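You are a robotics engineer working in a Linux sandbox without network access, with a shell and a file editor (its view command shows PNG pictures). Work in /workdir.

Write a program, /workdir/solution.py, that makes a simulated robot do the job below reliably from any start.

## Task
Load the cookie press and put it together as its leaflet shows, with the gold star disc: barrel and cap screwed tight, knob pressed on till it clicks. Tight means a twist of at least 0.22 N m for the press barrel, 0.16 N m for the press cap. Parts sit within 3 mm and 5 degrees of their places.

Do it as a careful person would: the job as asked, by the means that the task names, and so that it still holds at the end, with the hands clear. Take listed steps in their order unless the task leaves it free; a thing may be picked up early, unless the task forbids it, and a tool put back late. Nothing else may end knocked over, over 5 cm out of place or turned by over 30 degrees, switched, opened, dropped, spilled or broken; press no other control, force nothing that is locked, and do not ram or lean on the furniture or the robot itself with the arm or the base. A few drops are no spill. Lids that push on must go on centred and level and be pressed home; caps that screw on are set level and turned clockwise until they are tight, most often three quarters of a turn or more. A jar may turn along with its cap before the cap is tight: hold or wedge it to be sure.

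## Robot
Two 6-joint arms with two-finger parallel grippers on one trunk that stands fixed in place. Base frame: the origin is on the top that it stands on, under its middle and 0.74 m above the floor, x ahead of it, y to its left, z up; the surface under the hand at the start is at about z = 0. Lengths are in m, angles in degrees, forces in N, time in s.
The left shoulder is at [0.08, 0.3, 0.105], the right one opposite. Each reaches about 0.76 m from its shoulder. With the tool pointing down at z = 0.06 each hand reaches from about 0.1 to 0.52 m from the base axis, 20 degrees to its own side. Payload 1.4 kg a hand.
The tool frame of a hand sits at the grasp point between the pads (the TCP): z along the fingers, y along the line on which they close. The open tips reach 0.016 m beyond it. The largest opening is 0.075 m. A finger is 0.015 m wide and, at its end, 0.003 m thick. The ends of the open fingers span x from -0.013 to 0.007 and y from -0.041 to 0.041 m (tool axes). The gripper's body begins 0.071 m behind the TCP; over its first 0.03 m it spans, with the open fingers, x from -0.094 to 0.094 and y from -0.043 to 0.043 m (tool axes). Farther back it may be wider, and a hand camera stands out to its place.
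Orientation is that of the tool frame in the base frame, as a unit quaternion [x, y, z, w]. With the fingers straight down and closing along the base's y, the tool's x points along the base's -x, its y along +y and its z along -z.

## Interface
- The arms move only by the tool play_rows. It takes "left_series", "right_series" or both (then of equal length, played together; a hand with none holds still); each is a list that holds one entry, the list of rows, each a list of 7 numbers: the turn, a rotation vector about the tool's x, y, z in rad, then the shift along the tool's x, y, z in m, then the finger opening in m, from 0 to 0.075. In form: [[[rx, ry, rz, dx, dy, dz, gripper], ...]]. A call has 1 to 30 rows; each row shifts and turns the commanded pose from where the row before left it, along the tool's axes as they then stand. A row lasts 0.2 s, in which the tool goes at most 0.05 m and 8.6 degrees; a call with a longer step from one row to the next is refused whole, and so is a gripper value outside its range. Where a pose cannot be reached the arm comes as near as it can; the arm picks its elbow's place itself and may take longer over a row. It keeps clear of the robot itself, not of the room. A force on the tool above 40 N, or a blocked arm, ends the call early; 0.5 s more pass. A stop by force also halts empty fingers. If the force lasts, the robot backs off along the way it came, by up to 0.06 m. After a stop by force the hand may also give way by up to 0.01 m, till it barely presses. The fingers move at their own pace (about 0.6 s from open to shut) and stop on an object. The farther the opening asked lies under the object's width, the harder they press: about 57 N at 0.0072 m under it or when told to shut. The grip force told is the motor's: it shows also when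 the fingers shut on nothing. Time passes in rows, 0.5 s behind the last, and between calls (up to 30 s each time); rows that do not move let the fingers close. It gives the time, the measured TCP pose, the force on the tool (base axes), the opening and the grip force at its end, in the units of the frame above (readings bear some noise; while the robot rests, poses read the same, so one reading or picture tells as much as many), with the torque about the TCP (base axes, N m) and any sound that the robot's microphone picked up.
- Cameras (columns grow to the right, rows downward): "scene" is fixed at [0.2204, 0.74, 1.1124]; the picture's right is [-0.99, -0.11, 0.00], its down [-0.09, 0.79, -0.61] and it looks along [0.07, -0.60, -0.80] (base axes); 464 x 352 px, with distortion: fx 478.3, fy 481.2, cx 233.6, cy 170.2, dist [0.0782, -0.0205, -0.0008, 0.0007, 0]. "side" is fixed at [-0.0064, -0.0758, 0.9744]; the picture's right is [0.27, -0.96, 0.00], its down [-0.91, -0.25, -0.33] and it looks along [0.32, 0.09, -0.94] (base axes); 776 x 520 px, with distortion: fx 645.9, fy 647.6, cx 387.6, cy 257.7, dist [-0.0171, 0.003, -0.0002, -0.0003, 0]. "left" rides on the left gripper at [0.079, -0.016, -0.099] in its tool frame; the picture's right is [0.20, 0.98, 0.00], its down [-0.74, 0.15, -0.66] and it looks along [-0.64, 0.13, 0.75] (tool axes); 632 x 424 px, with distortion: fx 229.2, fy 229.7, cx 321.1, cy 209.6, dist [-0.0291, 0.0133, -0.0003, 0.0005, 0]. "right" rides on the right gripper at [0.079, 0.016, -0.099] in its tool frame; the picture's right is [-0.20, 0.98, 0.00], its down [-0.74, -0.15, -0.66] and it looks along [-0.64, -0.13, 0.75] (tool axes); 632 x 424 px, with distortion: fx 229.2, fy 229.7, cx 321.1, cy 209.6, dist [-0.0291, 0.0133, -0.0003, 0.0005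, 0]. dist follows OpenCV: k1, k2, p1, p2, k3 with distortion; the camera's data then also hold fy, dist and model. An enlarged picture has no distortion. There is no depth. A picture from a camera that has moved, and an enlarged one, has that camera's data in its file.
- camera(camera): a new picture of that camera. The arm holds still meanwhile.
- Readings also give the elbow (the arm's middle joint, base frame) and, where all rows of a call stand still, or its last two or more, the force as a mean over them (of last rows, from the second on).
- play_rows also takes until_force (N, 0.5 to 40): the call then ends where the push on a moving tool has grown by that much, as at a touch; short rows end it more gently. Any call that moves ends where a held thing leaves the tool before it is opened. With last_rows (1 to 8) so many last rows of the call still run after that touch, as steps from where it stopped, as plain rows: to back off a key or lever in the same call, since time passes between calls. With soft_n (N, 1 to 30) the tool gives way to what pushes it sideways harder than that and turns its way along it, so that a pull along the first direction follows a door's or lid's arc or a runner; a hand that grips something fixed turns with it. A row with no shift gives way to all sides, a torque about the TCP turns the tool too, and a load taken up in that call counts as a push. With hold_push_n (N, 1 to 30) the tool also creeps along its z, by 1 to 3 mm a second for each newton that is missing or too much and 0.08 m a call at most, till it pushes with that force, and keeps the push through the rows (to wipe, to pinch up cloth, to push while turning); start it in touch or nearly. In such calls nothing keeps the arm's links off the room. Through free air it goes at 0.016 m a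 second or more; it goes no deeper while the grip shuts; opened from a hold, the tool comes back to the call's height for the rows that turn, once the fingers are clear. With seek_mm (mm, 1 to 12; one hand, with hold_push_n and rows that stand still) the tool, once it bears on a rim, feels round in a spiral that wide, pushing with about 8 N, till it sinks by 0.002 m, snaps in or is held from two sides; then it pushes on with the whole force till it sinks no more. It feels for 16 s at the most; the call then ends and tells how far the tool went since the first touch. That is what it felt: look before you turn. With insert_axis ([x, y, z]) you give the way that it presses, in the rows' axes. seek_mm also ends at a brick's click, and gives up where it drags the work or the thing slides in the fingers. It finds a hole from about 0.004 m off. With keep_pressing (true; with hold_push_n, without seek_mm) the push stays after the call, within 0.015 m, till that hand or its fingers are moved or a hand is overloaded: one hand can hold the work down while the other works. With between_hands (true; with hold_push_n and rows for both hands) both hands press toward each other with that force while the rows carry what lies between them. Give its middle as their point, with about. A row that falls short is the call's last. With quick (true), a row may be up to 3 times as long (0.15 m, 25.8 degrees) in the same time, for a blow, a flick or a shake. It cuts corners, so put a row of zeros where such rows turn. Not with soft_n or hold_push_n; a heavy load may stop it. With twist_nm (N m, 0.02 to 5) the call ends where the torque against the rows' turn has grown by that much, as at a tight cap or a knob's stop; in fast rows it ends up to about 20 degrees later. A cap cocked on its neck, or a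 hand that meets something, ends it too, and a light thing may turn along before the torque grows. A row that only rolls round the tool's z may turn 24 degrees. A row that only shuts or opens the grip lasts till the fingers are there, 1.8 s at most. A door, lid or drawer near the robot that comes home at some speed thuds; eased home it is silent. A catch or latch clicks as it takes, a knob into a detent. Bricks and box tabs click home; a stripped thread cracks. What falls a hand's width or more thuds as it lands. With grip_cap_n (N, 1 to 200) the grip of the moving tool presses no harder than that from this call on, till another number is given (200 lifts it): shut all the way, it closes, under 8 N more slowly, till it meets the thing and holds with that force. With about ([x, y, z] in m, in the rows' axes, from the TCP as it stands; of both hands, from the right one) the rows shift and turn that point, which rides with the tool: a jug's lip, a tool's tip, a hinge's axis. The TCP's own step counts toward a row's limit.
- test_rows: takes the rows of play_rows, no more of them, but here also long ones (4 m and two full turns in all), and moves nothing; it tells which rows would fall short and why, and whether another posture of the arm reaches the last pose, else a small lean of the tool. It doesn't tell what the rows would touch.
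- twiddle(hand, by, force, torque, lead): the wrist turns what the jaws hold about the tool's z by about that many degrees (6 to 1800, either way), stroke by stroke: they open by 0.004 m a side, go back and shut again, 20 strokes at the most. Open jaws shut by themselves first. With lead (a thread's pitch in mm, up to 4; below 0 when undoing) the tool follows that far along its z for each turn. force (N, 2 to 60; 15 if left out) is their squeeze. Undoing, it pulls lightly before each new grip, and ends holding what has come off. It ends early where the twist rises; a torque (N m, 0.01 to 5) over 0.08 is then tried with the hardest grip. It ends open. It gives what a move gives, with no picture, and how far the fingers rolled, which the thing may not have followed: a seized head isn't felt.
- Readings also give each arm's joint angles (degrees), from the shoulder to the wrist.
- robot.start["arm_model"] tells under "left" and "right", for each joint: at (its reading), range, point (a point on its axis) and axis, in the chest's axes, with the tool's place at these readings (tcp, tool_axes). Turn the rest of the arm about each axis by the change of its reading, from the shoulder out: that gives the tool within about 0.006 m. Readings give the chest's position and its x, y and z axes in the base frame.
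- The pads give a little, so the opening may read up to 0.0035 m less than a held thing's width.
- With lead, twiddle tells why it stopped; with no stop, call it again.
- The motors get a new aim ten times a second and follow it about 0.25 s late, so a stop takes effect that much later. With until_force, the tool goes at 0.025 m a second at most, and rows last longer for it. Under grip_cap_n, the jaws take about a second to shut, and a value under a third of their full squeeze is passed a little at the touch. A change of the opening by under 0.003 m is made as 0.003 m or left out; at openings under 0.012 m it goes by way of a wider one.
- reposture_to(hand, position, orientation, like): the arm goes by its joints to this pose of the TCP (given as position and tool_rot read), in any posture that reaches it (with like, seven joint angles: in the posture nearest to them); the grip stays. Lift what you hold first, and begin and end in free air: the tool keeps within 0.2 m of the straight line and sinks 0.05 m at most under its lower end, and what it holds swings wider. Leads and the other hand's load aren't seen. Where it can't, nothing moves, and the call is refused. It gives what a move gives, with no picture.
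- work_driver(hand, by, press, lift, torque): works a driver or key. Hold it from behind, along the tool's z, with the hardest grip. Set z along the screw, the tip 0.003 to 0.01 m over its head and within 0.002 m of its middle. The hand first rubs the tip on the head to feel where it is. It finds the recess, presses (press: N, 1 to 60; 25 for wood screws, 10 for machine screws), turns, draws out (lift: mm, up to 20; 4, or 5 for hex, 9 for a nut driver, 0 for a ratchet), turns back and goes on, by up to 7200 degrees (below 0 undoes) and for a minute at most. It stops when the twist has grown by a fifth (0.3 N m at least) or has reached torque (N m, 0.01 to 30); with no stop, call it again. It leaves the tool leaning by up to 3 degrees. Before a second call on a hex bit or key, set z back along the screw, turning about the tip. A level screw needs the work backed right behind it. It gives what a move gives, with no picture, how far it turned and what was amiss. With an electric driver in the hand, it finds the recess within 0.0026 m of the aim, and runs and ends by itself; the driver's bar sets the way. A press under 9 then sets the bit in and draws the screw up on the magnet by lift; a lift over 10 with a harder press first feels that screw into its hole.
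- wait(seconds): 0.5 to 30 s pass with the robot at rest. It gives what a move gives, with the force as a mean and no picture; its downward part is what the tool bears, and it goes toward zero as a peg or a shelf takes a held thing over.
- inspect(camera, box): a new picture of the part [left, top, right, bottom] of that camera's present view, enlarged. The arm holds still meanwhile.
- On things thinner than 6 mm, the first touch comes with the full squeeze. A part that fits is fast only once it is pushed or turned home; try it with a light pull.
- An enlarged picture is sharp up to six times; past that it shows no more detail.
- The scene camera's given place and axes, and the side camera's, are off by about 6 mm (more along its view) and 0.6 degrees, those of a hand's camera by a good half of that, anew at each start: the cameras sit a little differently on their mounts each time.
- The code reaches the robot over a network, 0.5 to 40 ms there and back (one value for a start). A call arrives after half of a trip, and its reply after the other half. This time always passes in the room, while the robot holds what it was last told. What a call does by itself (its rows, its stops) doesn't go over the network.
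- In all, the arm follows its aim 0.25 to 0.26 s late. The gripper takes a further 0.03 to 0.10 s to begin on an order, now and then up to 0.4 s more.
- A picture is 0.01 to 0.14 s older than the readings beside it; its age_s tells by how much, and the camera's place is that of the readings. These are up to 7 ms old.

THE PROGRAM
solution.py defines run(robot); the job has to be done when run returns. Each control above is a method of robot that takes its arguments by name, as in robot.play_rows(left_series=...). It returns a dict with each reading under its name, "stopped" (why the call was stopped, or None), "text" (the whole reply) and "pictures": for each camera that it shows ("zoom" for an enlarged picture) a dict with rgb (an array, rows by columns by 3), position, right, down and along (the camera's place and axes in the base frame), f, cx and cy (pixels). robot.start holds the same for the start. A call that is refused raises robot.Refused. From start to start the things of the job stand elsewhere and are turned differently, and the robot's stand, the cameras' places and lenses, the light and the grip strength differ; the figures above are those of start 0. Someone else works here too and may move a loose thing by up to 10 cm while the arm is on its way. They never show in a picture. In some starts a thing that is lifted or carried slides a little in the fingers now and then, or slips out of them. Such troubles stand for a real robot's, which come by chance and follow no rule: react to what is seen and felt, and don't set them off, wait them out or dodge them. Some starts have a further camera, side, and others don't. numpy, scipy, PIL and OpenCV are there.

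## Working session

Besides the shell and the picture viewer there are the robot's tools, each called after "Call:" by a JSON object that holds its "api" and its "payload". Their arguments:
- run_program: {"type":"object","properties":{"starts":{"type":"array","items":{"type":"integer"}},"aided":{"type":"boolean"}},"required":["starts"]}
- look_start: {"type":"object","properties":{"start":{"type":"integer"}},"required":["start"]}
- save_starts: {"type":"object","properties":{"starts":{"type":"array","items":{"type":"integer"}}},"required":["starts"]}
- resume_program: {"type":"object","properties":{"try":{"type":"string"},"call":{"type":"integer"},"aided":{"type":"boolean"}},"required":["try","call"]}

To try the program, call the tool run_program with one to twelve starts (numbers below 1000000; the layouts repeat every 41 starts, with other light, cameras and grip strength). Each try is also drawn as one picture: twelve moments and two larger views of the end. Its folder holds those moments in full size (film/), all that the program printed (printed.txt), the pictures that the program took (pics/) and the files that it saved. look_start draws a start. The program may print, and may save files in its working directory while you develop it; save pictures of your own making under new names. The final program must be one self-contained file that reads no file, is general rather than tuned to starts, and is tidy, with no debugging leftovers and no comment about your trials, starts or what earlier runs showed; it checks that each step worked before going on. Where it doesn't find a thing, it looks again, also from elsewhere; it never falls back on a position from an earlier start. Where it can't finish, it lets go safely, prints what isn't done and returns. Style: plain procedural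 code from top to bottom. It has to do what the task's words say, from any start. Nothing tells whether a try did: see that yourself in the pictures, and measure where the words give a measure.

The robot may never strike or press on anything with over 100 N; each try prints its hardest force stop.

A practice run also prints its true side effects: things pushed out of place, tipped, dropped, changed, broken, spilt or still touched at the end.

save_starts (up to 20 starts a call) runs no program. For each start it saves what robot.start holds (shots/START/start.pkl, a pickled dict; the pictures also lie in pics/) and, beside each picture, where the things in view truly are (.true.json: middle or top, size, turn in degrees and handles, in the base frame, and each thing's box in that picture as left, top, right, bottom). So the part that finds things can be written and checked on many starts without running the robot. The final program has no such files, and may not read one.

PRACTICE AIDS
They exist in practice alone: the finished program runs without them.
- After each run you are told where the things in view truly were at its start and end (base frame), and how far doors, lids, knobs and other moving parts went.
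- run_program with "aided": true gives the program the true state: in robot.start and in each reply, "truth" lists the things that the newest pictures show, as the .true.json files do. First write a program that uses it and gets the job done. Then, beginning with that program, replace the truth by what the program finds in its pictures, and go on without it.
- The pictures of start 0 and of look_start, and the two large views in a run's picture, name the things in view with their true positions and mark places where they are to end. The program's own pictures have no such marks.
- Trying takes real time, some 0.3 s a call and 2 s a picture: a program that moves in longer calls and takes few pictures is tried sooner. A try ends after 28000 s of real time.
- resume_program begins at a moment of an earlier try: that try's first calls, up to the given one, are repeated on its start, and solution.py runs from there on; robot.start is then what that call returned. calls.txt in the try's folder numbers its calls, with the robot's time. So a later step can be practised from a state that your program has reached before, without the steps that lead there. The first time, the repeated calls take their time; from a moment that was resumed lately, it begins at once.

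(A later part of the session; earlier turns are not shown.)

```bash
cd /workdir; cat src/c_find.py src/d_plan.py
```

```text
# ---------------------------------------------------------------- finding things

# A paint is log(red / green), log(blue / green) and log(green), each beyond that of the table's
# wood, followed by how much each may vary.
TEAL = (-0.8, 0.28, 0.05, 0.3, 0.1, 0.5)
PAPER = (-0.16, 0.22, 0.2, 0.04, 0.06, 0.5)
# For each part: its paint, the height and radius of the painted piece, and the tilts it may rest at.
LOOKS = {
    "cap": (TEAL, 12, 28, (0, 0, 0, 15, 180)),
    "gold disc": ((0.05, -0.7, 0.1, 0.15, 0.25, 0.5), 3, 23, (0, 0, 0, 15)),
    "foot": ((-0.12, 0.19, 0.0, 0.06, 0.08, 0.6), 20, 40, (0,)),
    "collar": ((0.35, -0.25, -0.05, 0.12, 0.17, 0.4), 9, 13, (0, 0, 25, 90)),
    "pink dough": ((0.24, 0.33, -0.05, 0.07, 0.08, 0.4), 15, 20, (0, 0, 23, 90)),
    "brown dough": ((0.17, 0.09, -0.7, 0.06, 0.06, 0.3), 15, 20, (0, 0, 23, 90)),
    "cream dough": ((-0.09, 0.02, 0.42, 0.06, 0.05, 0.25), 22, 19, (0, 0, 23, 90)),
    "barrel": ((-0.6, 0.26, -0.1, 0.22, 0.1, 0.5), 17, 16, (92, 92, 92, 84, 99, 0, 180)),
    "knob": (TEAL, 20, 18, (0, 0, 20, 62, 94, 160, 180)),
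    "plunger": ((-0.16, 0.24, 0.3, 0.04, 0.06, 0.35), 9, 20, (0, 0, 20, 20, 95, 103)),
    "black disc": ((-0.14, 0.26, -0.9, 0.06, 0.09, 0.5), 3, 23, (0,)),
    "silver disc": ((-0.16, 0.24, 0.16, 0.04, 0.06, 0.45), 3, 23, (0,)),
}
# Heights at which parts stand upright until they are moved: on the table, on pegs, on the board.
STANDS_AT = {"foot": 0, "gold disc": 18, "silver disc": 18, "black disc": 18, "cap": 10, "collar": 10}
CELL = 3.0
TABLE = np.stack(np.meshgrid(np.arange(0, 640, CELL), np.arange(-680, 560, CELL), [20.0], indexing="ij"), -1)[:, :, 0]


def overview(hand):
    """A picture of the camera's whole view, with the colour of the table's wood to go by."""
    picture = take_picture(hand)
    picture["logs"] = np.log(cv2.GaussianBlur(picture["rgb"], (0, 0), 0.8) + 4)
    pixels = project(picture, TABLE[20:-25].reshape(-1, 3))
    column, row = np.rint(pixels[pixel_values(picture["open"], pixels, 0) > 0]).astype(int).T
    if len(row) > 500:
        red, green, blue = picture["logs"][row, column].T
        arms[hand]["wood"].append(np.median([red - green, blue - green, green], axis=1))
    picture["wood"] = np.median(arms[hand]["wood"], axis=0)
    return picture


def likeness(picture, paint):
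    """How well each pixel matches a paint; an overexposed channel may be brighter than it reads."""
    reddish, bluish, level = paint[:3] + picture["wood"]
    red, green, blue = np.moveaxis(picture["logs"], -1, 0)
    green = np.where(green > np.log(252), np.maximum(green, blue - bluish), green)
    red = np.where(red > np.log(252), np.maximum(red, green + reddish), red)
    misses = np.stack([red - green - reddish, blue - green - bluish, green - level], axis=-1) / paint[3:]
    return np.float32(np.exp(-0.5 * (misses ** 2).sum(axis=-1)) * picture["open"])


def painted_spots(picture, name):
    """The places on the table where a patch of this part's paint and size shows."""
    paint, height, radius, tilts = LOOKS[name]
    pixels = np.float32(project(picture, TABLE))
    from_above = cv2.remap(likeness(picture, paint), pixels, None, cv2.INTER_LINEAR)
    patch = (cv2.GaussianBlur(from_above, (0, 0), 0.6 * radius / CELL)
             - 0.8 * cv2.GaussianBlur(from_above, (0, 0), 1.3 * radius / CELL))
    peaks = (patch == cv2.dilate(patch, np.ones((9, 9)))) & (patch > 0.02)
    peaks &= norm(TABLE - origin(picture["eye"]), axis=-1) < 520
    return TABLE[peaks][np.argsort(-patch[peaks])[:6]]


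def resting_poses(picture, name, spot, count):
    """Random poses in which a part could lie with its painted piece in line with this spot."""
    paint, height, radius, tilts = LOOKS[name]
    random = job["random"]
    poses = (spin(Z, random.uniform(0, 360, count)) @ spin(Y, random.choice(tilts, count))
             @ spin(random.normal(0, 2, (count, 3))) @ shift(-height * Z))
    level = random.uniform(-3, 20 if "disc" in name else 12, count) - lowest_point(name, poses)
    ray = spot + random.normal(0, 2 + RADIUS[name] / 8, (count, 3)) * [1, 1, 0] - origin(picture["eye"])
    return shift(origin(picture["eye"]) + ray * ((level - origin(picture["eye"])[2]) / ray[:, 2])[:, None]) @ poses


def has_paint(picture, name, pose):
    """How much of the part's painted piece shows its paint."""
    paint, height, radius, tilts = LOOKS[name]
    points, directions, visible = contour(alone(name), *map(float, facing(pose, picture["eye"])[1:]), 3)
    points = points[abs(points[:, 2] - height) < (6 if name == "barrel" else 23)] - height * Z
    points = np.vstack([share * points for share in (0.6, 0.75, 0.9)]) + height * Z
    pixels = project(picture, apply(facing(pose, picture["eye"])[0], points))
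    return np.percentile(pixel_values(likeness(picture, paint), pixels, 0), 75)


def is_taken(name, pose):
    """Whether another part is known to lie there."""
    middle = origin(pose, LOOKS[name][1])
    return any(norm(origin(there, LOOKS[other][1]) - middle) < 0.7 * max(RADIUS[name], RADIUS[other]) + 8
               for other, there in places.items() if other != name and other not in job["stack"])


def look_closely(hand, shape, guesses, spread):
    """Fit a shape in an enlarged picture: its pose and rating."""
    low, high, radius = extent(shape)
    guesses = guesses.reshape(-1, 4, 4)
    middles = origin(guesses, (low + high) / 2)
    size = np.hypot(radius, (high - low) / 2) + np.median(norm(middles - middles[0], axis=1))
    picture = close_up(hand, middles[0], size + 2 * spread[0] + 4)
    return (guesses[0], 0.0) if picture is None else fit_shape(picture, shape, guesses, spread)


def detect(picture, name):
    """Look for a part anywhere in an overview: the poses that bear a close look, with ratings."""
    shape = alone(name) + (("barrel", 24),) * (name == "foot" and "barrel" in job["stack"])
    candidates = []
    for spot in painted_spots(picture, name):
        poses = resting_poses(picture, name, spot, 2000 if LENGTH[name] > 50 else 600)
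        ratings = rate_poses(picture, shape, poses, 1.5, round(RADIUS[name] / 4))
        best = np.argsort(-ratings)[:30]
        shiny = name in ("foot", "barrel")
        if ratings[best[0]] > (0.36 if shiny else 0.5) and has_paint(picture, name, poses[best[0]]) > 0.2:
            candidates.append((ratings[best[0]], poses[best]))
    found = []
    for _, guesses in sorted(candidates, key=lambda candidate: -candidate[0])[:3]:
        pose, rating = look_closely(picture["hand"], shape, guesses, (3, 6))
        odd_tilt = min(abs(angle_between(axis_of(pose), Z) - tilt) for tilt in LOOKS[name][3])
        rating -= 0.004 * odd_tilt
        if rating > 0.5 and has_paint(picture, name, pose) > 0.3:
            found.append((pose, rating))
    return found


def is_resting(name, pose):
    """Whether a part with this pose would lie on the table, a board or a peg."""
    return -7 < lowest_point(name, pose) < (25 if "disc" in name else 17)


def find_leaflet(pictures):
    """Place the leaflet: its z runs up the face from the middle of the lower edge, x into it."""
    half = LEAFLET_WIDTH / 2
    across = np.linspace(12 - half, half - 12, 21)
    on = np.array([(0, y, z) for y in across for z in (6, 30, 55)]
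                  + [(0, y, z) for y in across[[0, -1]] for z in range(10, 70, 6)])
    off = np.array([(0, y, z) for y in across for z in (-8, -20)]
                   + [(0, y, z) for y in (-half - 20, -half - 8, half + 8, half + 20) for z in range(5, 65, 6)])
    maps = [np.where(picture["open"] > 0, cv2.dilate(likeness(picture, PAPER), np.ones((3, 3))), np.nan)
            for picture in pictures]
    guesses = job["random"].uniform((340, -320, -8), (640, 220, 8), (2500, 3))
    for spread in (10, 5, 3, 0):
        poses = shift(guesses * [1, 1, 0]) @ spin(Z, guesses[:, 2]) @ spin(Y, LEAFLET_LEAN)
        ratings = 0
        for picture, paper in zip(pictures, maps):
            for points, sign in ((on, 1), (off, -1)):
                values = pixel_values(paper, project(picture, apply(poses, points)), np.nan)
                ratings = ratings + sign * np.nansum(values - 0.3, axis=1) / len(points)
        best = np.argsort(-ratings)[:20]
        guesses = np.repeat(guesses[best], 25, axis=0)
        guesses += job["random"].normal(0, spread, guesses.shape) * [1, 1, 0.2]
    if ratings[best[0]] > 0.25:
        job["leaflet"] = poses[best[0]]


def find_board(pictures, names):
    """Place the board that carries these parts by its upper edges."""
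    carried = np.array([origin(places[name]) for name in names if name in places])
    if len(carried):
        shares = np.linspace(-0.9, 0.9, 10)
        outline = BOARD * np.array([(s, side, 1) for side in (-1, 1) for s in shares]
                                   + [(side, s, 1) for side in (-1, 1) for s in shares])
        directions = np.repeat([X, Y], 20, axis=0)
        guesses = job["random"].uniform((-70, -70, -7), (70, 70, 7), (3000, 3)) + carried.mean(axis=0) * [1, 1, 0]
        for spread in (4, 2, 1, 0):
            poses = shift(guesses * [1, 1, 0]) @ spin(Z, guesses[:, 2])
            ratings = sum(np.nansum(edge_support(picture, apply(poses, outline), directions, 1.5 + spread / 2) - 0.3, axis=1)
                          for picture in pictures)
            best = np.argsort(-ratings)[:20]
            guesses = np.repeat(guesses[best], 20, axis=0)
            guesses += job["random"].normal(0, spread, guesses.shape) * [1, 1, 0.4]
        job["boards"].append(poses[best[0]])


def without_leaflet(picture):
    """A copy of an overview in which the leaflet, with its drawings of the parts, is hidden."""
    picture = dict(picture, open=picture["open"].copy())
    if job["leaflet"] is not None:
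        face = apply(job["leaflet"], np.array([(0, y, z) for y in np.linspace(-0.5, 0.5, 15) * LEAFLET_WIDTH
                                               for z in np.linspace(15, LEAFLET_LENGTH, 8)]))
        face = face[apply(inv(picture["eye"]), face)[:, 2] > 30]
        if len(face):
            cover(picture, face)
    return picture


def sighted_poses(errors):
    """All sightings in the base frame, if the arms have these errors."""
    hands, names, joints, poses, ratings = (np.array(column) for column in zip(*job["sightings"]))
    ranges = norm(origin(poses) - origin(MOUNT["left"]) * [1, 0, 1], axis=1)
    for hand, error in zip(HANDS, errors):
        mine = hands == hand
        if mine.any():
            poses[mine] = true_links(hand, joints[mine], error)[3] @ poses[mine]
    return names, poses, ratings, (ranges / 220) ** 2


def calibration_misfit(deviations):
    """How far the sightings disagree with each other and with the heights that parts stand at."""
    names, poses, ratings, noise = sighted_poses(USUAL_ERROR + ERROR_SPREAD * deviations.reshape(2, -1))
    misfit, shares = [], []
    for name in set(names) & set(STANDS_AT):
        mine, blur = poses[names == name], noise[names == name, None]
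        one, other = np.triu_indices(len(mine), 1)
        alone_misfit = np.c_[origin(mine)[:, 2] - STANDS_AT[name], 100 * axis_of(mine)[:, :2]] / blur
        misfit += [alone_misfit, origin(mine[one] - mine[other], LENGTH[name]) / np.hypot(blur[one], blur[other])]
        shares += [1] * len(mine) + [2 / len(mine)] * len(one)
    misfit = np.vstack(misfit)
    size = (misfit ** 2).sum(axis=1) + 1e-9
    softened = misfit * np.sqrt(np.array(shares) * 9 * np.log1p(size / 9) / size)[:, None]
    return np.r_[softened.ravel(), deviations]


def calibrate_arms():
    """Fit both arms' errors to all sightings so far."""
    if any(sighting[1] in STANDS_AT for sighting in job["sightings"]):
        deviations = np.ravel([(arms[hand]["error"] - USUAL_ERROR) / ERROR_SPREAD for hand in HANDS])
        deviations = least_squares(calibration_misfit, deviations, max_nfev=25, ftol=1e-4).x
        for hand, row in zip(HANDS, deviations.reshape(2, -1)):
            arms[hand]["error"] = USUAL_ERROR + ERROR_SPREAD * row


def place_sighted_parts():
    """Give each part the pose that most of its sightings agree on; how many do, for each part."""
    places.clear()
    counts = dict.fromkeys(LOOKS, 0)
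    if job["sightings"]:
        names, poses, ratings, noise = sighted_poses([arms[hand]["error"] for hand in HANDS])
        for name in LOOKS:
            mine = [k for k in np.flatnonzero(names == name)
                    if is_resting(name, poses[k]) and not is_taken(name, poses[k])]
            if mine:
                ends = origin(poses[mine], LENGTH[name] / 2 if "dough" in name else LENGTH[name])
                agree = norm(ends[:, None] - ends, axis=2) < 12
                votes = agree @ (ratings[mine] - 0.45) + 0.1 * (ratings[mine] - 0.1 * noise[mine])
                places[name], counts[name] = poses[mine][votes.argmax()], agree[votes.argmax()].sum()
    return counts


def note_sightings(picture, names):
    hand = picture["hand"]
    for name in names:
        for pose, rating in detect(picture, name):
            job["sightings"].append((hand, name, arms[hand]["joints"], inv(tool_pose(hand)) @ pose, rating))


def survey_view(hand, overviews):
    """Take in one view: refine the arms' errors, the leaflet's place and those of the parts."""
    overviews.append(dict(overview(hand), joints=arms[hand]["joints"]))
    if job["leaflet"] is None:
        find_leaflet(overviews[-1:])
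    note_sightings(without_leaflet(overviews[-1]), STANDS_AT)
    calibrate_arms()
    for picture in overviews:
        picture["eye"] = true_links(picture["hand"], picture["joints"])[3] @ arms[picture["hand"]]["mount"]
    find_leaflet(overviews)
    counts = place_sighted_parts()
    note_sightings(without_leaflet(overviews[-1]), [name for name in LOOKS if name not in STANDS_AT and counts[name] < 3])
    place_sighted_parts()


# ---------------------------------------------------------------- keeping clear

# Balls that enclose a link, with some room to spare: x, y, z and radius in the link's frame.
UPPER_BALLS = np.array([(0, 0, z, 45) for z in (0, 70, 140, 205, 264)])
FORE_BALLS = np.array([(-45, 0, 50, 50), (-35, 0, 120, 42), (-18, 0, 190, 42), (0, 0, 252, 50)])
WRIST_BALLS = np.array([(0, 0, 74, 48), (-45, 0, 74, 42), (-80, 0, 74, 42)])
PALM_BALLS = np.array([(-44, 0, -135, 42), (-44, 0, -100, 42), (20, 0, -112, 22), (48, 0, -112, 22)]
                      + [(x, y, -74, 24) for x in (-80, -44, -8) for y in (-30, 0, 30)])
FINGER_BALLS = np.array([(5, 1.5, 13.5, 2.5), (-5, 1.5, 13.5, 2.5), (4, 2.5, 4, 4), (-12, 2.5, 2, 4),
                         (2, 4, -10, 6.5), (-14, 4, -12, 6.5), (-27, 4, -12, 6.5), (-2, 10, -28, 11),
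                         (-22, 10, -30, 11), (-41, 10, -30, 11), (-5, 14, -48, 15), (-33, 14, -50, 15),
                         (-60, 14, -48, 15), (-84, 14, -58, 15)])
STAND_BALLS = np.array([(60, y, z, 52) for y in (-300, 300) for z in (20, 70)]
                       + [(-50, 0, z, 55) for z in range(40, 500, 80)])
BOARD = np.array([125.0, 85.0, 10.0])
WALL = 690.0
LEAFLET_WIDTH, LEAFLET_LENGTH, LEAFLET_LEAN = 420.0, 300.0, 28.0


def arm_balls(hand, joints, gap):
    """Centres and radii of the balls about an arm, from the shoulder out to what it holds."""
    upper, fore, wrist, tool = true_links(hand, joints)
    fingers = FINGER_BALLS + [0, gap / 2, 0, 0]
    on_tool = [PALM_BALLS, [(*origin(MOUNT[hand]), 36)], fingers, fingers * [1, -1, 1, 1]]
    if arms[hand]["held"]:
        name, grasp = arms[hand]["held"]
        heights = np.linspace(8, LENGTH[name] - 8, int(LENGTH[name] / 25) + 1)
        on_tool.append([(*origin(grasp, height), RADIUS[name] + 2) for height in heights])
    groups = ((upper, UPPER_BALLS), (fore, FORE_BALLS), (wrist, WRIST_BALLS), (tool, np.vstack(on_tool)))
    return (np.concatenate([apply(link, balls[:, :3]) for link, balls in groups], axis=-2),
            np.concatenate([balls[:, 3] for link, balls in groups]))


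@lru_cache(maxsize=None)
def distances_around(name):
    """The distance from a part, holes left out, as a map over height and radius in mm."""
    inside = np.zeros((330, 140), np.uint8)
    cv2.fillPoly(inside, [np.int32(16 * (np.array(SECTIONS[name])[:, :2] + [0, 110]))], 1, shift=4)
    inside = np.maximum.accumulate(inside[:, ::-1], axis=1)[:, ::-1]
    return cv2.distanceTransform(np.uint8(inside == 0), cv2.DIST_L2, 5)


def box_distance(pose, low, high, points):
    local = apply(inv(pose), points)
    outside = np.maximum(low - local, local - high)
    return norm(np.maximum(outside, 0), axis=-1) + np.minimum(outside.max(axis=-1), 0)


def room_at(points):
    """The distance from these points to the things on the table."""
    room = WALL - points[..., 0]
    for name, pose in places.items():
        local = apply(inv(pose), points)
        row = np.clip(local[..., 2] + 110.5, 0, 329).astype(int)
        column = np.clip(np.hypot(local[..., 0], local[..., 1]) + 0.5, 0, 139).astype(int)
        room = np.minimum(room, distances_around(name)[row, column])
    for pose in job["boards"]:
        room = np.minimum(room, box_distance(pose, -BOARD - 3, BOARD + [3, 3, 0], points))
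    if job["leaflet"] is not None:
        half = LEAFLET_WIDTH / 2 + 6
        room = np.minimum(room, box_distance(job["leaflet"], (-6, -half, -300), (300, half, LEAFLET_LENGTH + 6), points))
    return room


def room_around(hand, joints, gap):
    """The distance from each ball of this arm to anything else, for one posture or many."""
    centres, radii = arm_balls(hand, joints, gap)
    room = np.minimum(centres[..., 2], room_at(centres))
    other = other_hand(hand)
    others = np.vstack([STAND_BALLS, np.column_stack(arm_balls(other, arms[other]["post"], arms[other]["gap"]))])
    upper, fore = len(UPPER_BALLS), len(UPPER_BALLS) + len(FORE_BALLS)
    apart = cdist(centres[..., upper:, :].reshape(-1, 3), others[:, :3]) - others[:, 3]
    room[..., upper:] = np.minimum(room[..., upper:], apart.min(axis=1).reshape(room[..., upper:].shape))
    own = norm(centres[..., fore:, None, :] - centres[..., None, :upper - 1, :], axis=-1) - radii[:upper - 1]
    room[..., fore:] = np.minimum(room[..., fore:], own.min(axis=-1))
    return room - radii


def clearance(hand, joints, gap):
    return room_around(hand, joints, gap).min(axis=-1)


# ---------------------------------------------------------------- moving

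# Postures of the right arm; the left arm's are their mirror images.
PARKED = (-30, -5, 92, 83, 0, 0)
VIEWS = [(41, -17, 106, 79, -11, 42), (52, 11, 69, 81, -10, 69), (45, 6, 92, 56, -35, 100),
         (61, -9, 112, 83, 44, -79), (35, -20, 116, 79, 45, -96), (7, -7, 110, 83, 40, -99)]
FURTHER_VIEWS = []
JOINT_WEIGHTS = np.array([1.0, 1.0, 0.8, 0.5, 0.5, 0.3])


def other_hand(hand):
    return HANDS[1 - HANDS.index(hand)]


def posture(hand, joints):
    return np.array(joints, float) * (1 if hand == "right" else np.array([-1, 1, 1, 1, -1, -1]))


def joint_distance(one, other):
    return norm((one - other) * JOINT_WEIGHTS, axis=-1)


def find_path(hand, goal):
    """Postures that lead to the goal clear of everything, or None."""
    start, gap = arms[hand]["joints"], arms[hand]["gap"]
    start_room, goal_room = clearance(hand, np.array([start, goal]), gap) - 1.5
    random = job["random"]
    nodes = start + random.uniform(-0.1, 1.1, (400, 1)).clip(0, 1) * (goal - start)
    nodes += random.normal(size=(400, 6)) * random.uniform(0.2, 1.5, (400, 1)) * [15, 15, 18, 22, 22, 25]
    nodes = nodes[joint_room(nodes) > 3]
    nodes = np.vstack([start, goal, nodes[clearance(hand, nodes, gap) > 18][:90]])
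    lengths = joint_distance(nodes[:, None], nodes) + 5
    checked = set()
    for _ in range(300):
        before = dijkstra(lengths, indices=1, return_predecessors=True)[1]
        if before[0] < 0:
            break
        route = [0]
        while route[-1] != 1:
            route.append(before[route[-1]])
        for one, other in set(zip(route, route[1:])) - checked:
            line = np.linspace(nodes[one], nodes[other], int(lengths[one, other] / 1.2))
            needed = np.minimum(start_room + joint_distance(line, start), goal_room + joint_distance(line, goal))
            if np.any(clearance(hand, line, gap) < np.minimum(needed, 14)):
                lengths[one, other] = lengths[other, one] = 0
                break
            checked.add((one, other))
        else:
            return list(nodes[route[1:]])
    return None


def miss(hand, goal):
    """By how many mm and degrees the tool reads off this posture."""
    move = inv(links(hand, arms[hand]["joints"])[3]) @ links(hand, goal)[3]
    return norm(origin(move)), norm(turn_of(move))


def settle(hand, goal, tolerance):
    """The joints stick short of their command, so lead it a little beyond what is missing."""
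    for _ in range(6):
        distance, angle = miss(hand, goal)
        if distance < tolerance and angle < max(tolerance, 1) or strain(hand) > 1.5:
            break
        drive(hand, [arms[hand]["command"] + 0.7 * (goal - arms[hand]["joints"])], 10)


def travel(hand, goal):
    """Go to a posture by a free way, with the other arm at its post."""
    other = other_hand(hand)
    if job["busy"] == other:
        travel(other, arms[other]["post"])
    job["busy"] = hand
    for _ in range(4):
        path = find_path(hand, goal)
        if path:
            stopped = drive(hand, path, 20 if arms[hand]["held"] else 30)
            if stopped and stopped != "out of reach":
                raise Trouble(f"the {hand} arm was stopped on its way: {stopped}")
            settle(hand, goal, 3)
            if miss(hand, goal)[0] < 8:
                return
            relax(hand)
    raise Trouble(f"the {hand} arm finds no way")


def straight_path(hand, goal):
    """Postures that take the tool in a straight line to this true pose."""
    start = tool_pose(hand)
    move = inv(start) @ goal
    shares = np.linspace(0, 1, int(max(norm(origin(move)) / 10, norm(turn_of(move)) / 6)) + 2)[1:]
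    path = joints_for(hand, start @ shift(shares[:, None] * origin(move)) @ spin(turn_of(move), shares))
    if joint_room(path).min() < -1:
        raise Trouble(f"the {hand} arm can't reach that far")
    return path


def slide(hand, goal, tolerance=1.5, step=12):
    """Move the tool straight to a true pose."""
    path = straight_path(hand, goal)
    stopped = drive(hand, path, step)
    if not stopped:
        settle(hand, path[-1], tolerance)
    if stopped or strain(hand) > 1.5 and miss(hand, path[-1])[0] > tolerance + 2:
        relax(hand)
        raise Trouble(f"the {hand} hand did not get there: {stopped or 'it met something'}")


def survey():
    """Look over the table with both hands' cameras."""
    for hand in HANDS:
        slide(hand, shift([-25, 0, 20]) @ tool_pose(hand) @ spin(Y, -10), 5)
        drive(hand, [posture(hand, PARKED)], 30)
    overviews = []
    for hand in HANDS:
        calibrate_mount(hand)
        for view in VIEWS:
            travel(hand, posture(hand, view))
            survey_view(hand, overviews)
    find_board(overviews, ("cap", "collar"))
    find_board(overviews, ("gold disc", "silver disc", "black disc"))


def begin(robot):
    job.update(robot=robot, random=np.random.default_rng(1), leaflet=None, boards=[], sightings=[], busy=None,
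               stack={"foot": 0.0}, failures=0, free=HANDS)
    places.clear()
    for hand in HANDS:
        arms[hand] = {"error": USUAL_ERROR, "mount": MOUNT[hand], "opening": 75.0, "held": None,
                      "wood": [], "post": posture(hand, PARKED)}
    take_readings(robot.start)
    for hand in HANDS:
        arms[hand]["command"] = arms[hand]["joints"]
```

```bash
cd /workdir; cat src/e_act.py src/f_build.py
```

```text
# ---------------------------------------------------------------- picking up and putting down

# For each part: the heights at which it may be gripped, its width there, and the squeeze in N.
GRIPS = {
    "gold disc": ((8.5, 10), 45.6, 20),
    "barrel": ((92, 80, 68), 47.3, 60),
    "brown dough": ((20, 22, 15), 39, 20),
    "cream dough": ((20, 22, 15), 39, 20),
    "pink dough": ((20, 22, 15), 39, 20),
    "plunger": ((58, 48, 32), 11, 30),
    "cap": ((12, 14, 4), 56.9, 60),
    "collar": ((12, 14), 26, 20),
    "knob": ((20, 22, 24, 17), 38, 50),
}
SOFT = ("brown dough", "cream dough", "pink dough")  # these are squashed by 4 mm and no more
EITHER_WAY_UP = (*SOFT, "gold disc", "collar")
PAD = 8.0          # from the tool's origin to the middle of the pads
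STAND_OFF = 45.0   # how far back the hand stands to look before and after it grips
ROLLS = np.arange(0.0, 360.0, 10.0)
# With a positive lean the camera sees past the held part's side, down to where it is to go.
FITTING_LEANS = np.array([10, 17, 24, 31, 38, 45])
ALL_LEANS = np.r_[-66, -59, -52, -45, -38, -30, -20, -10, 0, FITTING_LEANS, 52, 60, 68]
UPSIDE_DOWN_LEANS = np.array([-150, -142, -135, -128, -120, 120, 128, 135, 142, 150])


def opening_for(name):
    return min(75.0, GRIPS[name][1] + 18)


def grasp_poses(height, leans):
    """The tool in a part's frame, with the pads at this height and leaning about their line."""
    return shift(height * Z) @ spin(Y, 180.0 - leans) @ shift(-PAD * Z)


def posture_costs(hand, stages, gap):
    """What it costs to pass through these tool poses, listed stage by stage; infinite if it can't."""
    joints = joints_for(hand, np.array(stages))
    slack = np.minimum(joint_room(joints), np.nan_to_num(joints[..., 2]) - 30).min(axis=0)
    costs = np.full(slack.shape, np.inf)
    usable = slack > 4
    if usable.any():
        joints = joints[:, usable]
        room = room_around(hand, joints, gap).min(axis=0)
        awkward = ((joints[0] - [0, 20, 90, 55, 0, 0]) / [120, 70, 90, 110, 70, 130]) ** 2
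        costs[usable] = np.where(room.min(axis=-1) > 0, np.exp(-room / 6).sum(axis=-1) / 2
                                 + 8 / slack[usable] + awkward.sum(axis=-1), np.inf)
    return costs


def plan_grasp(name, goal_stages, goal_costs, leans):
    """The best hand, pose and grasp for taking a part to one of these goals, or None."""
    poses = [places[name]]
    if name in EITHER_WAY_UP:
        poses.append(places[name] @ shift(LENGTH[name] * Z) @ spin(X, 180))
        poses = [pose for pose in poses if axis_of(pose)[2] > -0.5]
    poses = np.concatenate([pose @ spin(Z, ROLLS) for pose in poses])
    best, plan = np.inf, None
    for hand in job["free"]:
        for rank, height in enumerate(GRIPS[name][0]):
            grasps = grasp_poses(height, leans)
            tools = poses @ grasps[:, None]
            picks = posture_costs(hand, [tools, tools @ shift(-STAND_OFF * Z), shift(STAND_OFF * Z) @ tools],
                                  opening_for(name))
            picks += 6 * tools[..., 2, 1] ** 2 + job["failures"] * job["random"].uniform(0, 1.5, picks.shape)
            possible = np.isfinite(picks).any(axis=1)
            if possible.any():
                grasps, picks = grasps[possible], picks[possible]
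                stages = [goals @ grasps[:, None] for goals in goal_stages]
                puts = posture_costs(hand, [*stages, stages[0] @ shift(-STAND_OFF * Z)], opening_for(name))
                puts += goal_costs + 6 * stages[0][..., 2, 1] ** 2
                costs = picks.min(axis=1) + puts.min(axis=1) + ((leans[possible].clip(-70, 70) - 22) / 40) ** 2 + rank
                k = costs.argmin()
                if costs[k] < best:
                    best, plan = costs[k], (hand, poses[picks[k].argmin()], grasps[k])
    print("  plan", name, plan and (plan[0], joints_for(plan[0], plan[1] @ plan[2]).round().tolist(), round(atan(plan[2][0, 2], -plan[2][2, 2])), round(origin(plan[2], PAD)[2])), round(best, 1))  # DEV
    return plan


def nearest_like(pose, reference):
    """The same pose of a round part, rolled about its axis to be as near the reference as can be."""
    return shift(origin(pose)) @ swing(axis_of(reference), axis_of(pose)) @ shift(-origin(reference)) @ reference


def search(name):
    """Find a part again: from where the busy hand is, then from the views over the table."""
    last = origin(places.pop(name)) if name in places else origin(tool_pose(job["busy"])) * [1, 1, 0]
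    views = [(hand, posture(hand, view)) for hand in job["free"] for view in VIEWS + FURTHER_VIEWS]
    eyes = [true_links(hand, joints)[3] @ MOUNT[hand] @ spin(X, 20) for hand, joints in views]
    order = np.argsort([angle_between(axis_of(eye), last - origin(eye)) + norm(last - origin(eye)) / 8
                        for eye in eyes])
    best, best_rating = None, 0.0
    for hand, joints in [(job["busy"], None)] + [views[k] for k in order]:
        if joints is not None:
            if clearance(hand, joints, arms[hand]["gap"]) < 15:
                continue
            travel(hand, joints)
        for pose, rating in detect(without_leaflet(overview(hand)), name):
            if rating > best_rating and is_resting(name, pose) and not is_taken(name, pose):
                best, best_rating = pose, rating
        if best_rating > 0.62:
            break
    if best is None:
        raise Trouble(f"the {name} is nowhere to be seen")
    places[name] = best
    print("  found", name, origin(best), axis_of(best), round(best_rating, 2))  # DEV


def look_at_held(hand, spread):
    """Measure how the part sits in the fingers; it is trouble if it no longer does."""
    name, grasp = arms[hand]["held"]
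    tool, width = tool_pose(hand), GRIPS[name][1]
    if abs(arms[hand]["gap"] + 1.5 - width) < 4.5:
        picture = close_up(hand, origin(tool @ grasp, LENGTH[name] / 2), np.hypot(RADIUS[name], LENGTH[name] / 2) + 10)
        if name in SOFT:
            picture["eye"] = tool @ np.diag([1, width / (arms[hand]["gap"] + 0.7), 1, 1]) @ inv(tool) @ picture["eye"]
        for distance, angle in (spread, (5, 12)):
            pose, rating = fit_shape(picture, alone(name), tool @ grasp, (distance, angle))
            if rating < 0.55 or norm(origin(inv(tool) @ pose) - origin(grasp)) > 1: print("  held", name, round(rating, 2), origin(inv(tool) @ pose), axis_of(inv(tool) @ pose), "was", origin(grasp), "gap %.1f" % arms[hand]["gap"])  # DEV
            if rating > 0.5:
                arms[hand]["held"] = name, nearest_like(inv(tool) @ pose, grasp)
                return held_pose(hand)
    raise Trouble(f"the {name} is not in the fingers")


def held_pose(hand):
    return tool_pose(hand) @ arms[hand]["held"][1]


def grip(hand, name):
    set_fingers(hand, GRIPS[name][1] - 4 if name in SOFT else 0, GRIPS[name][2])
    arms[hand]["held"] = name, inv(tool_pose(hand)) @ places.pop(name)


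def take(name, hand, pose, grasp):
    """Grip a part as planned; False if it is no longer where the plan had it."""
    travel(hand, joints_for(hand, pose @ grasp @ shift(-STAND_OFF * Z)))
    set_fingers(hand, opening_for(name))
    for spread, distance in (((4, 6), 24), ((2, 3), 0)):
        seen, rating = look_closely(hand, alone(name), pose, spread)
        print("  see", name, round(rating, 2), origin(seen) - origin(pose), round(angle_between(axis_of(seen), axis_of(pose)), 1))  # DEV
        if rating < 0.48:
            draw_back(hand, 25)
            search(name)
            return False
        places[name] = seen = nearest_like(seen, pose)
        if norm(origin(seen) - origin(pose)) > 12 or angle_between(axis_of(seen), axis_of(pose)) > 12:
            return False
        pose = seen
        slide(hand, pose @ grasp @ shift(-distance * Z), 1.0 + distance / 24, 6)
    grip(hand, name)
    return True


def lift(hand):
    slide(hand, shift(STAND_OFF * Z) @ tool_pose(hand), 5)
    look_at_held(hand, (2, 5))


def draw_back(hand, distance=STAND_OFF):
    slide(hand, tool_pose(hand) @ shift(-distance * Z), 5)


def release(hand):
    name = arms[hand]["held"][0]
    relax(hand)
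    places[name], arms[hand]["held"] = held_pose(hand), None
    set_fingers(hand, GRIPS[name][1] + 3, GRIPS[name][2])
    set_fingers(hand, opening_for(name))


def lower(hand, start, depth):
    """Go gently straight down from a pose, by this much or till it bears; how far it got."""
    depths = np.linspace(0, depth, int(depth / 2) + 2)[1:]
    for first in range(0, len(depths), 3):
        some = depths[first:first + 3]
        stopped = drive(hand, joints_for(hand, shift(-some[:, None] * Z) @ start), 3)
        if stopped:
            raise Trouble(f"the {hand} hand was stopped on its way down: {stopped}")
        reached = origin(start)[2] - origin(tool_pose(hand))[2]
        if some[-1] - reached > 6:
            break
    print("  lower %.1f" % depth, origin(tool_pose(hand)) - origin(start), load_at(hand, origin(start)))  # DEV
    return reached


def free_spots(name, near):
    """A few places on the bare table that have room about them, and what it costs to use them."""
    spots = np.array([(x, y, 5.0) for x in range(160, 480, 20) for y in range(-420, 440, 20)])
    room = room_at(spots) - RADIUS[name]
    hands = ("right",) if name == "knob" else HANDS
    reach = np.min([abs(norm(spots - base_of(hand), axis=1) - 320) for hand in hands], axis=0)
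    costs = 6 * np.exp(-room / 25) + (reach / 120) ** 2 + norm(spots - near, axis=1) / 300
    costs += 6 * np.exp(-(norm(spots - origin(places["foot"]), axis=1) / 110) ** 2)
    costs[(room < 12) | (spots[:, 0] < 260) & (abs(abs(spots[:, 1]) - 300) < 120)] = np.inf
    chosen = []
    for k in np.argsort(costs):
        if all(norm(spots[k] - spots[other]) > 70 for other in chosen) and len(chosen) < 7:
            chosen.append(k)
    return spots[chosen] * [1, 1, 0], costs[chosen]


def is_upside_down(name, pose):
    return axis_of(pose)[2] < -0.5 and name not in EITHER_WAY_UP


def table_goals(name, pose):
    """Poses on the table for a part, upright or, as a step toward that, on its side; their costs."""
    spots, costs = free_spots(name, origin(pose))
    turns = [spin(Z, ROLLS)]
    if is_upside_down(name, pose):
        turns = [spin(Z, ROLLS[::2]) @ spin(Y, tilt) for tilt in (-82, 82, -94, 94)]
    turns = np.concatenate(turns) @ shift(-LENGTH[name] / 2 * Z)
    turns = shift(-lowest_point(name, turns)[:, None] * Z) @ turns
    goals = shift(spots)[:, None] @ turns
    return goals.reshape(-1, 4, 4), (costs[:, None] - 10 * axis_of(turns)[:, 2]).ravel()


def carry(hand, stages, costs):
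    """Bring the held part to the first stage of the best of these goals; the index of that goal."""
    name, grasp = arms[hand]["held"]
    tools = [poses @ inv(grasp) for poses in stages]
    arms[hand]["held"] = None
    costs = costs + posture_costs(hand, [*tools, tools[1] @ shift(-STAND_OFF * Z)], opening_for(name))
    arms[hand]["held"] = name, grasp
    best = np.argmin(costs + 6 * tools[1][:, 2, 1] ** 2)
    if np.isinf(costs[best]):
        raise Trouble(f"the {hand} hand has no way to set the {name} down")
    travel(hand, joints_for(hand, tools[0][best]))
    return best


def put_down(hand):
    """Set the held part down on a free spot of the table, and see where it has come to rest."""
    name = arms[hand]["held"][0]
    goals, costs = table_goals(name, held_pose(hand))
    goal = goals[carry(hand, [shift(STAND_OFF * Z) @ goals, shift(2 * Z) @ goals], costs)]
    look_at_held(hand, (2, 4))
    start = shift(6 * Z) @ goal @ inv(arms[hand]["held"][1])
    slide(hand, start, 2, 8)
    lower(hand, start, 12)
    release(hand)
    draw_back(hand)
    places[name], rating = look_closely(hand, alone(name), places[name], (4, 8))
    print("  stood", name, round(rating, 2), origin(places[name]), axis_of(places[name]))  # DEV
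    if rating < 0.55:
        search(name)


def stand_up(name):
    """Move a part to a free spot, turning it upright or as near to that as one grasp allows."""
    goals, costs = table_goals(name, places[name])
    leans = UPSIDE_DOWN_LEANS if is_upside_down(name, places[name]) else ALL_LEANS
    plan = plan_grasp(name, [shift(2 * Z) @ goals, shift(STAND_OFF * Z) @ goals], costs, leans)
    if plan is None:
        raise Trouble(f"no hand can take the {name}")
    if take(name, *plan):
        lift(plan[0])
        put_down(plan[0])


# ---------------------------------------------------------------- building the press

LIFT = 19.0  # the plunger is held this far off the dough while the knob is pressed on
FOOT, BARREL, MOUTH = ("foot", 0), ("barrel", 24), ("mouth", 117)
CAP, COLLAR, ROD = ("cap", 119), ("collar", 135), ("rod", 148)
# The leaflet's steps: the height of each part's seat, the height at which it first meets the
# press, the pieces of the press that it is aimed by, and those that its height is checked against.
STEPS = {
    "gold disc": (20, 34, (FOOT,), (FOOT,)),
    "barrel": (24, 34, (FOOT,), (FOOT,)),
    "brown dough": (24, 129, (MOUTH,), (MOUTH,)),
    "cream dough": (48, 129, (MOUTH,), (MOUTH,)),
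    "pink dough": (72, 129, (MOUTH,), (MOUTH,)),
    "plunger": (96, 129, (MOUTH,), (MOUTH,)),
    "cap": (119, 179, (MOUTH, ROD), (BARREL,)),
    "collar": (135, 179, (CAP, ROD), (CAP,)),
    "knob": (168, 179 + LIFT, (CAP, COLLAR, ("rod", 148 + LIFT)), (CAP, COLLAR)),
}
DROPPED_IN = ("gold disc", *SOFT)        # the fingers can't follow these into the bore
TWISTS = {"barrel": 0.22, "cap": 0.16}   # N m
THREAD = 6.0                             # a screwed part first rests this far above its seat


def set_press(pose):
    for name, height in job["stack"].items():
        places[name] = shift(origin(pose) + height * Z)


def look_at_press(hand, shape, spread):
    """Measure the pose of the press from some pieces of it; a rod among them has the last word."""
    low, high, radius = extent(shape)
    size = np.hypot(radius, (high - low) / 2) + 2 * spread + 4
    picture = close_up(hand, origin(places["foot"], (low + high) / 2), size)
    if picture is None:
        raise Trouble("the press is out of view")
    if arms[hand]["held"]:
        rings = [(r * cos(turn), r * sin(turn), z)
                 for r, z, edge in SECTIONS[arms[hand]["held"][0]] for turn in range(0, 360, 20)]
        cover(picture, apply(held_pose(hand), np.array(rings)))
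    press, rating = fit_shape(picture, shape, places["foot"], (spread, 0.7))
    print("  press", shape[0][0], round(rating, 2), origin(press), np.degrees(axis_of(press)[:2]))  # DEV
    if rating < 0.38:
        raise Trouble("the press is not where it was")
    set_press(shift(origin(press, high) - high * Z))
    if shape[-1][0] == "rod":
        expected = press
        for spread, widths in (((2.0, 0.3), (12, 8, 5)), ((0.8, 0.3), (3, 2))):
            press = polish(picture, shape[-1:], press, expected, spread, widths)[0]
    return press


def aim(hand, name, level, tolerance, spread, beyond=0.0):
    """Bring the held part over the axis of the press, or so far beyond it as the camera sees it."""
    shape = STEPS[name][2]
    top = extent(shape)[1]
    for _ in range(6):
        held = look_at_held(hand, (1, 1.5))
        press = look_at_press(hand, shape, spread)
        axis = unit(axis_of(press) + Z)
        away = unit((origin(held) - origin(eye_pose(hand))) * [1, 1, 0])
        target = origin(press, top) + (level - top) * axis + beyond * away
        error, tilt = target - origin(held), angle_between(axis_of(held), axis)
        print("  aim", level, error, round(tilt, 2))  # DEV
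        goal = shift(target) @ swing(axis_of(held), axis) @ shift(-origin(held)) @ tool_pose(hand)
        if norm(error[:2]) < tolerance and abs(error[2]) < 2 * tolerance and tilt < tolerance:
            break
        slide(hand, goal, 0.8 * tolerance)
        spread = 1.5
    return goal


def stages_for(name):
    """The poses that a part passes through over the press, for each way round that it may be."""
    seat, mouth = STEPS[name][:2]
    lowest = mouth + 3 if name in DROPPED_IN else seat + (LIFT if name == "knob" else 2)
    goals = shift(origin(places["foot"], lowest)) @ spin(Z, ROLLS)
    turned = [goals @ spin(Z, -80)] if name in TWISTS else []
    return [shift((mouth + 22 - lowest) * Z) @ goals, goals, *turned]


def plan_fitting(name):
    """A grasp with which a part can go straight onto the press, or None."""
    if name not in places:
        search(name)
    upward = axis_of(places[name])[2]
    if (abs(upward) if name in EITHER_WAY_UP else upward) < 0.75:
        return None
    hovers, goals, *turned = stages_for(name)
    return plan_grasp(name, [goals, hovers, *turned], 0, FITTING_LEANS)


def take_for_fitting(name):
    """Grip a part so that it can be fitted, standing it up first if need be; the hand."""
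    for _ in range(7):
        plan = plan_fitting(name)
        if plan is None:
            stand_up(name)
        elif take(name, *plan):
            return plan[0]
    raise Trouble(f"the {name} could not be picked up")


def finger_reach(hand):
    """The height, on the held part's axis, of the lowest corner of the fingers."""
    tips = np.array([(x, 0, 16) for x in (-7, 7)])
    return apply(inv(arms[hand]["held"][1]), tips)[:, 2].min()


def set_on(name):
    """Fetch a part and lower it into or onto the press; the hand, which still holds it."""
    seat, mouth, shape, gauge = STEPS[name]
    hand = take_for_fitting(name)
    lift(hand)
    carry(hand, stages_for(name)[:2], 0)
    aim(hand, name, mouth + 14, 2.0, 4)
    for beyond in (0.0, 0.0, -1.3, 1.3, -2.6, 2.6):
        level = mouth + 3 + max(-finger_reach(hand), 0)
        start = aim(hand, name, level, 1.2 if name in DROPPED_IN else 0.9, 1.5, beyond)
        if name in DROPPED_IN:
            way, further = level - mouth - 1.5 + finger_reach(hand), 0
        else:
            way, further = level - seat - THREAD * (name in TWISTS) - LIFT * (name == "knob"), 4
        is_in = lower(hand, start, way + further) > way - 5
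        if name == "barrel":
            held = look_at_held(hand, (1, 1.5))
            is_in = origin(inv(look_at_press(hand, shape, 1.5)) @ held)[2] < mouth - 2
        if is_in:
            return hand
        slide(hand, shift(3 * Z) @ start, 3)
    raise Trouble(f"the {name} won't go in")


def height_over_seat(hand, name):
    """How far a part stands above its seat on the press; infinite if it isn't seen there."""
    seat, mouth, shape, gauge = STEPS[name]
    press = look_at_press(hand, gauge, 3)
    pose, rating = look_closely(hand, alone(name), press @ shift((seat + 1) * Z), (2.5, 3))
    eye, middle = apply(inv(press), np.array([origin(eye_pose(hand)), origin(pose, LENGTH[name] / 2)]))
    ray = middle - eye
    on_axis = eye - ray * (eye[:2] @ ray[:2]) / (ray[:2] @ ray[:2])
    tilt = angle_between(axis_of(pose), axis_of(press))
    print("  height", name, round(rating, 2), on_axis - (LENGTH[name] / 2 + seat) * Z, middle - (LENGTH[name] / 2 + seat) * Z, round(tilt, 1))  # DEV
    if rating < 0.36 or tilt > 6 or norm(on_axis[:2]) > 3:
        return np.inf
    return (on_axis[2] + middle[2] - LENGTH[name]) / 2 - seat


def is_seated(hand, name):
    """Whether a part that has left the fingers is in its place; else note if it lies askew on top."""
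    seat, mouth = STEPS[name][:2]
    places.pop(name, None)
    if -3.5 < height_over_seat(hand, name) < 3.5 + THREAD * (name in TWISTS):
        job["stack"][name] = seat
        set_press(places["foot"])
        return True
    top = min(mouth, 179)
    guesses = places["foot"] @ shift(np.linspace(max(seat, top - 40), top, 5)[:, None] * Z)
    pose, rating = look_closely(hand, alone(name), guesses, (6, 15))
    print("  askew", name, round(rating, 2), origin(pose), axis_of(pose))  # DEV
    if rating > 0.58:
        places[name] = pose
    return False


def fit_loose(name):
    hand = set_on(name)
    release(hand)
    draw_back(hand)
    if not is_seated(hand, name):
        raise Trouble(f"the {name} is not in its seat")


# ---------------------------------------------------------------- screwing

def arc(hand, tool, centre, way, push):
    """Commands that carry the tool round an upright axis, pushing down, as far as there is room."""
    turns = spin(Z, way * np.arange(0.0, 131, 5))
    path = joints_for(hand, shift(centre) @ turns @ shift(-centre) @ tool)
    path = path[np.cumprod(joint_room(path) > 3) > 0]
    if len(path) == 0:
        raise Trouble(f"the {hand} arm has no room to turn")
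    body = len(UPPER_BALLS) + len(FORE_BALLS) + len(WRIST_BALLS) + len(PALM_BALLS) + 1
    room = room_around(hand, path, 75)[:, :body].min(axis=1)
    commands = np.array([pushing(hand, joints, centre, -push * Z) for joints in path])
    usable = (joint_room(commands) > 1) & (room > min(room[0] - 1, 0))
    return commands[:max(np.cumprod(usable).sum(), 1)]


def turn_stroke(hand, push, enough):
    """Turn the held part clockwise till the arm's reach ends, the twist is enough or the foot
    starts to wander; the twist reached. The push keeps the foot from turning along."""
    centre = origin(tool_pose(hand), PAD)
    path = arc(hand, tool_pose(hand), centre, -1, push)
    twists = [0.0]
    while len(path):
        count = 4 if twists[-1] < 0.12 else 2
        stopped = drive(hand, path[:count], 6)
        if stopped:
            raise Trouble(f"the turn was stopped: {stopped}")
        path, pads = path[count:], origin(tool_pose(hand), PAD)
        twists.append((job["reply"][hand + "_wrist_torque"][2] - load_at(hand, pads)[5] - 0.05) / 2)
        if min(twists[-2:]) > enough or twists[-1] > enough + 0.15 or norm((pads - centre)[:2]) > 9:
            break
    print("  stroke", push, len(path), np.array(twists[1:]), pads - centre)  # DEV
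    return max(min(twists[-2:]), twists[-1] - 0.15)


def regrip(hand, name, grasp):
    """Swing the open hand back round a part on the press and grip it anew."""
    top = origin(places[name], LENGTH[name])
    upright = nearest_like(shift(top - LENGTH[name] * Z), tool_pose(hand) @ inv(grasp))
    back = arc(hand, upright @ grasp, top, 1, 0)
    drive(hand, back[:max(len(back) - 1, 1)], 10)
    pose, rating = look_closely(hand, alone(name), upright, (2, 2))
    print("  regrip", round(rating, 2), origin(pose))  # DEV
    if rating < 0.45:
        raise Trouble(f"the {name} is not where it was let go")
    bottom = origin(pose, LENGTH[name]) - LENGTH[name] * Z
    set_press(shift([*bottom[:2], origin(places["foot"])[2]]))
    places[name] = nearest_like(shift(bottom), tool_pose(hand) @ inv(grasp))
    slide(hand, places[name] @ grasp, 1)
    grip(hand, name)
    relax(hand)


def fit_screwed(name):
    """Set a part on, unless it is on already, and turn it stroke by stroke till it is tight."""
    hand = take_for_fitting(name) if name in job["stack"] else set_on(name)
    job["stack"][name] = STEPS[name][0]
    grasp, push, enough = inv(arms[hand]["held"][1]), 18, TWISTS[name] + 0.14
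    for stroke in range(14):
        twist = turn_stroke(hand, push, enough)
        release(hand)
        set_fingers(hand, 75)
        if twist > TWISTS[name] - 0.05 or stroke > 5:
            set_press(shift([*origin(places[name], LENGTH[name])[:2], origin(places["foot"])[2]]))
            if height_over_seat(hand, name) < 2:
                if twist > enough or push >= 26 and twist > TWISTS[name] + 0.04:
                    draw_back(hand)
                    return
                push = min(push + 4, 30)
        regrip(hand, name, grasp)
    raise Trouble(f"the {name} does not get tight")
```

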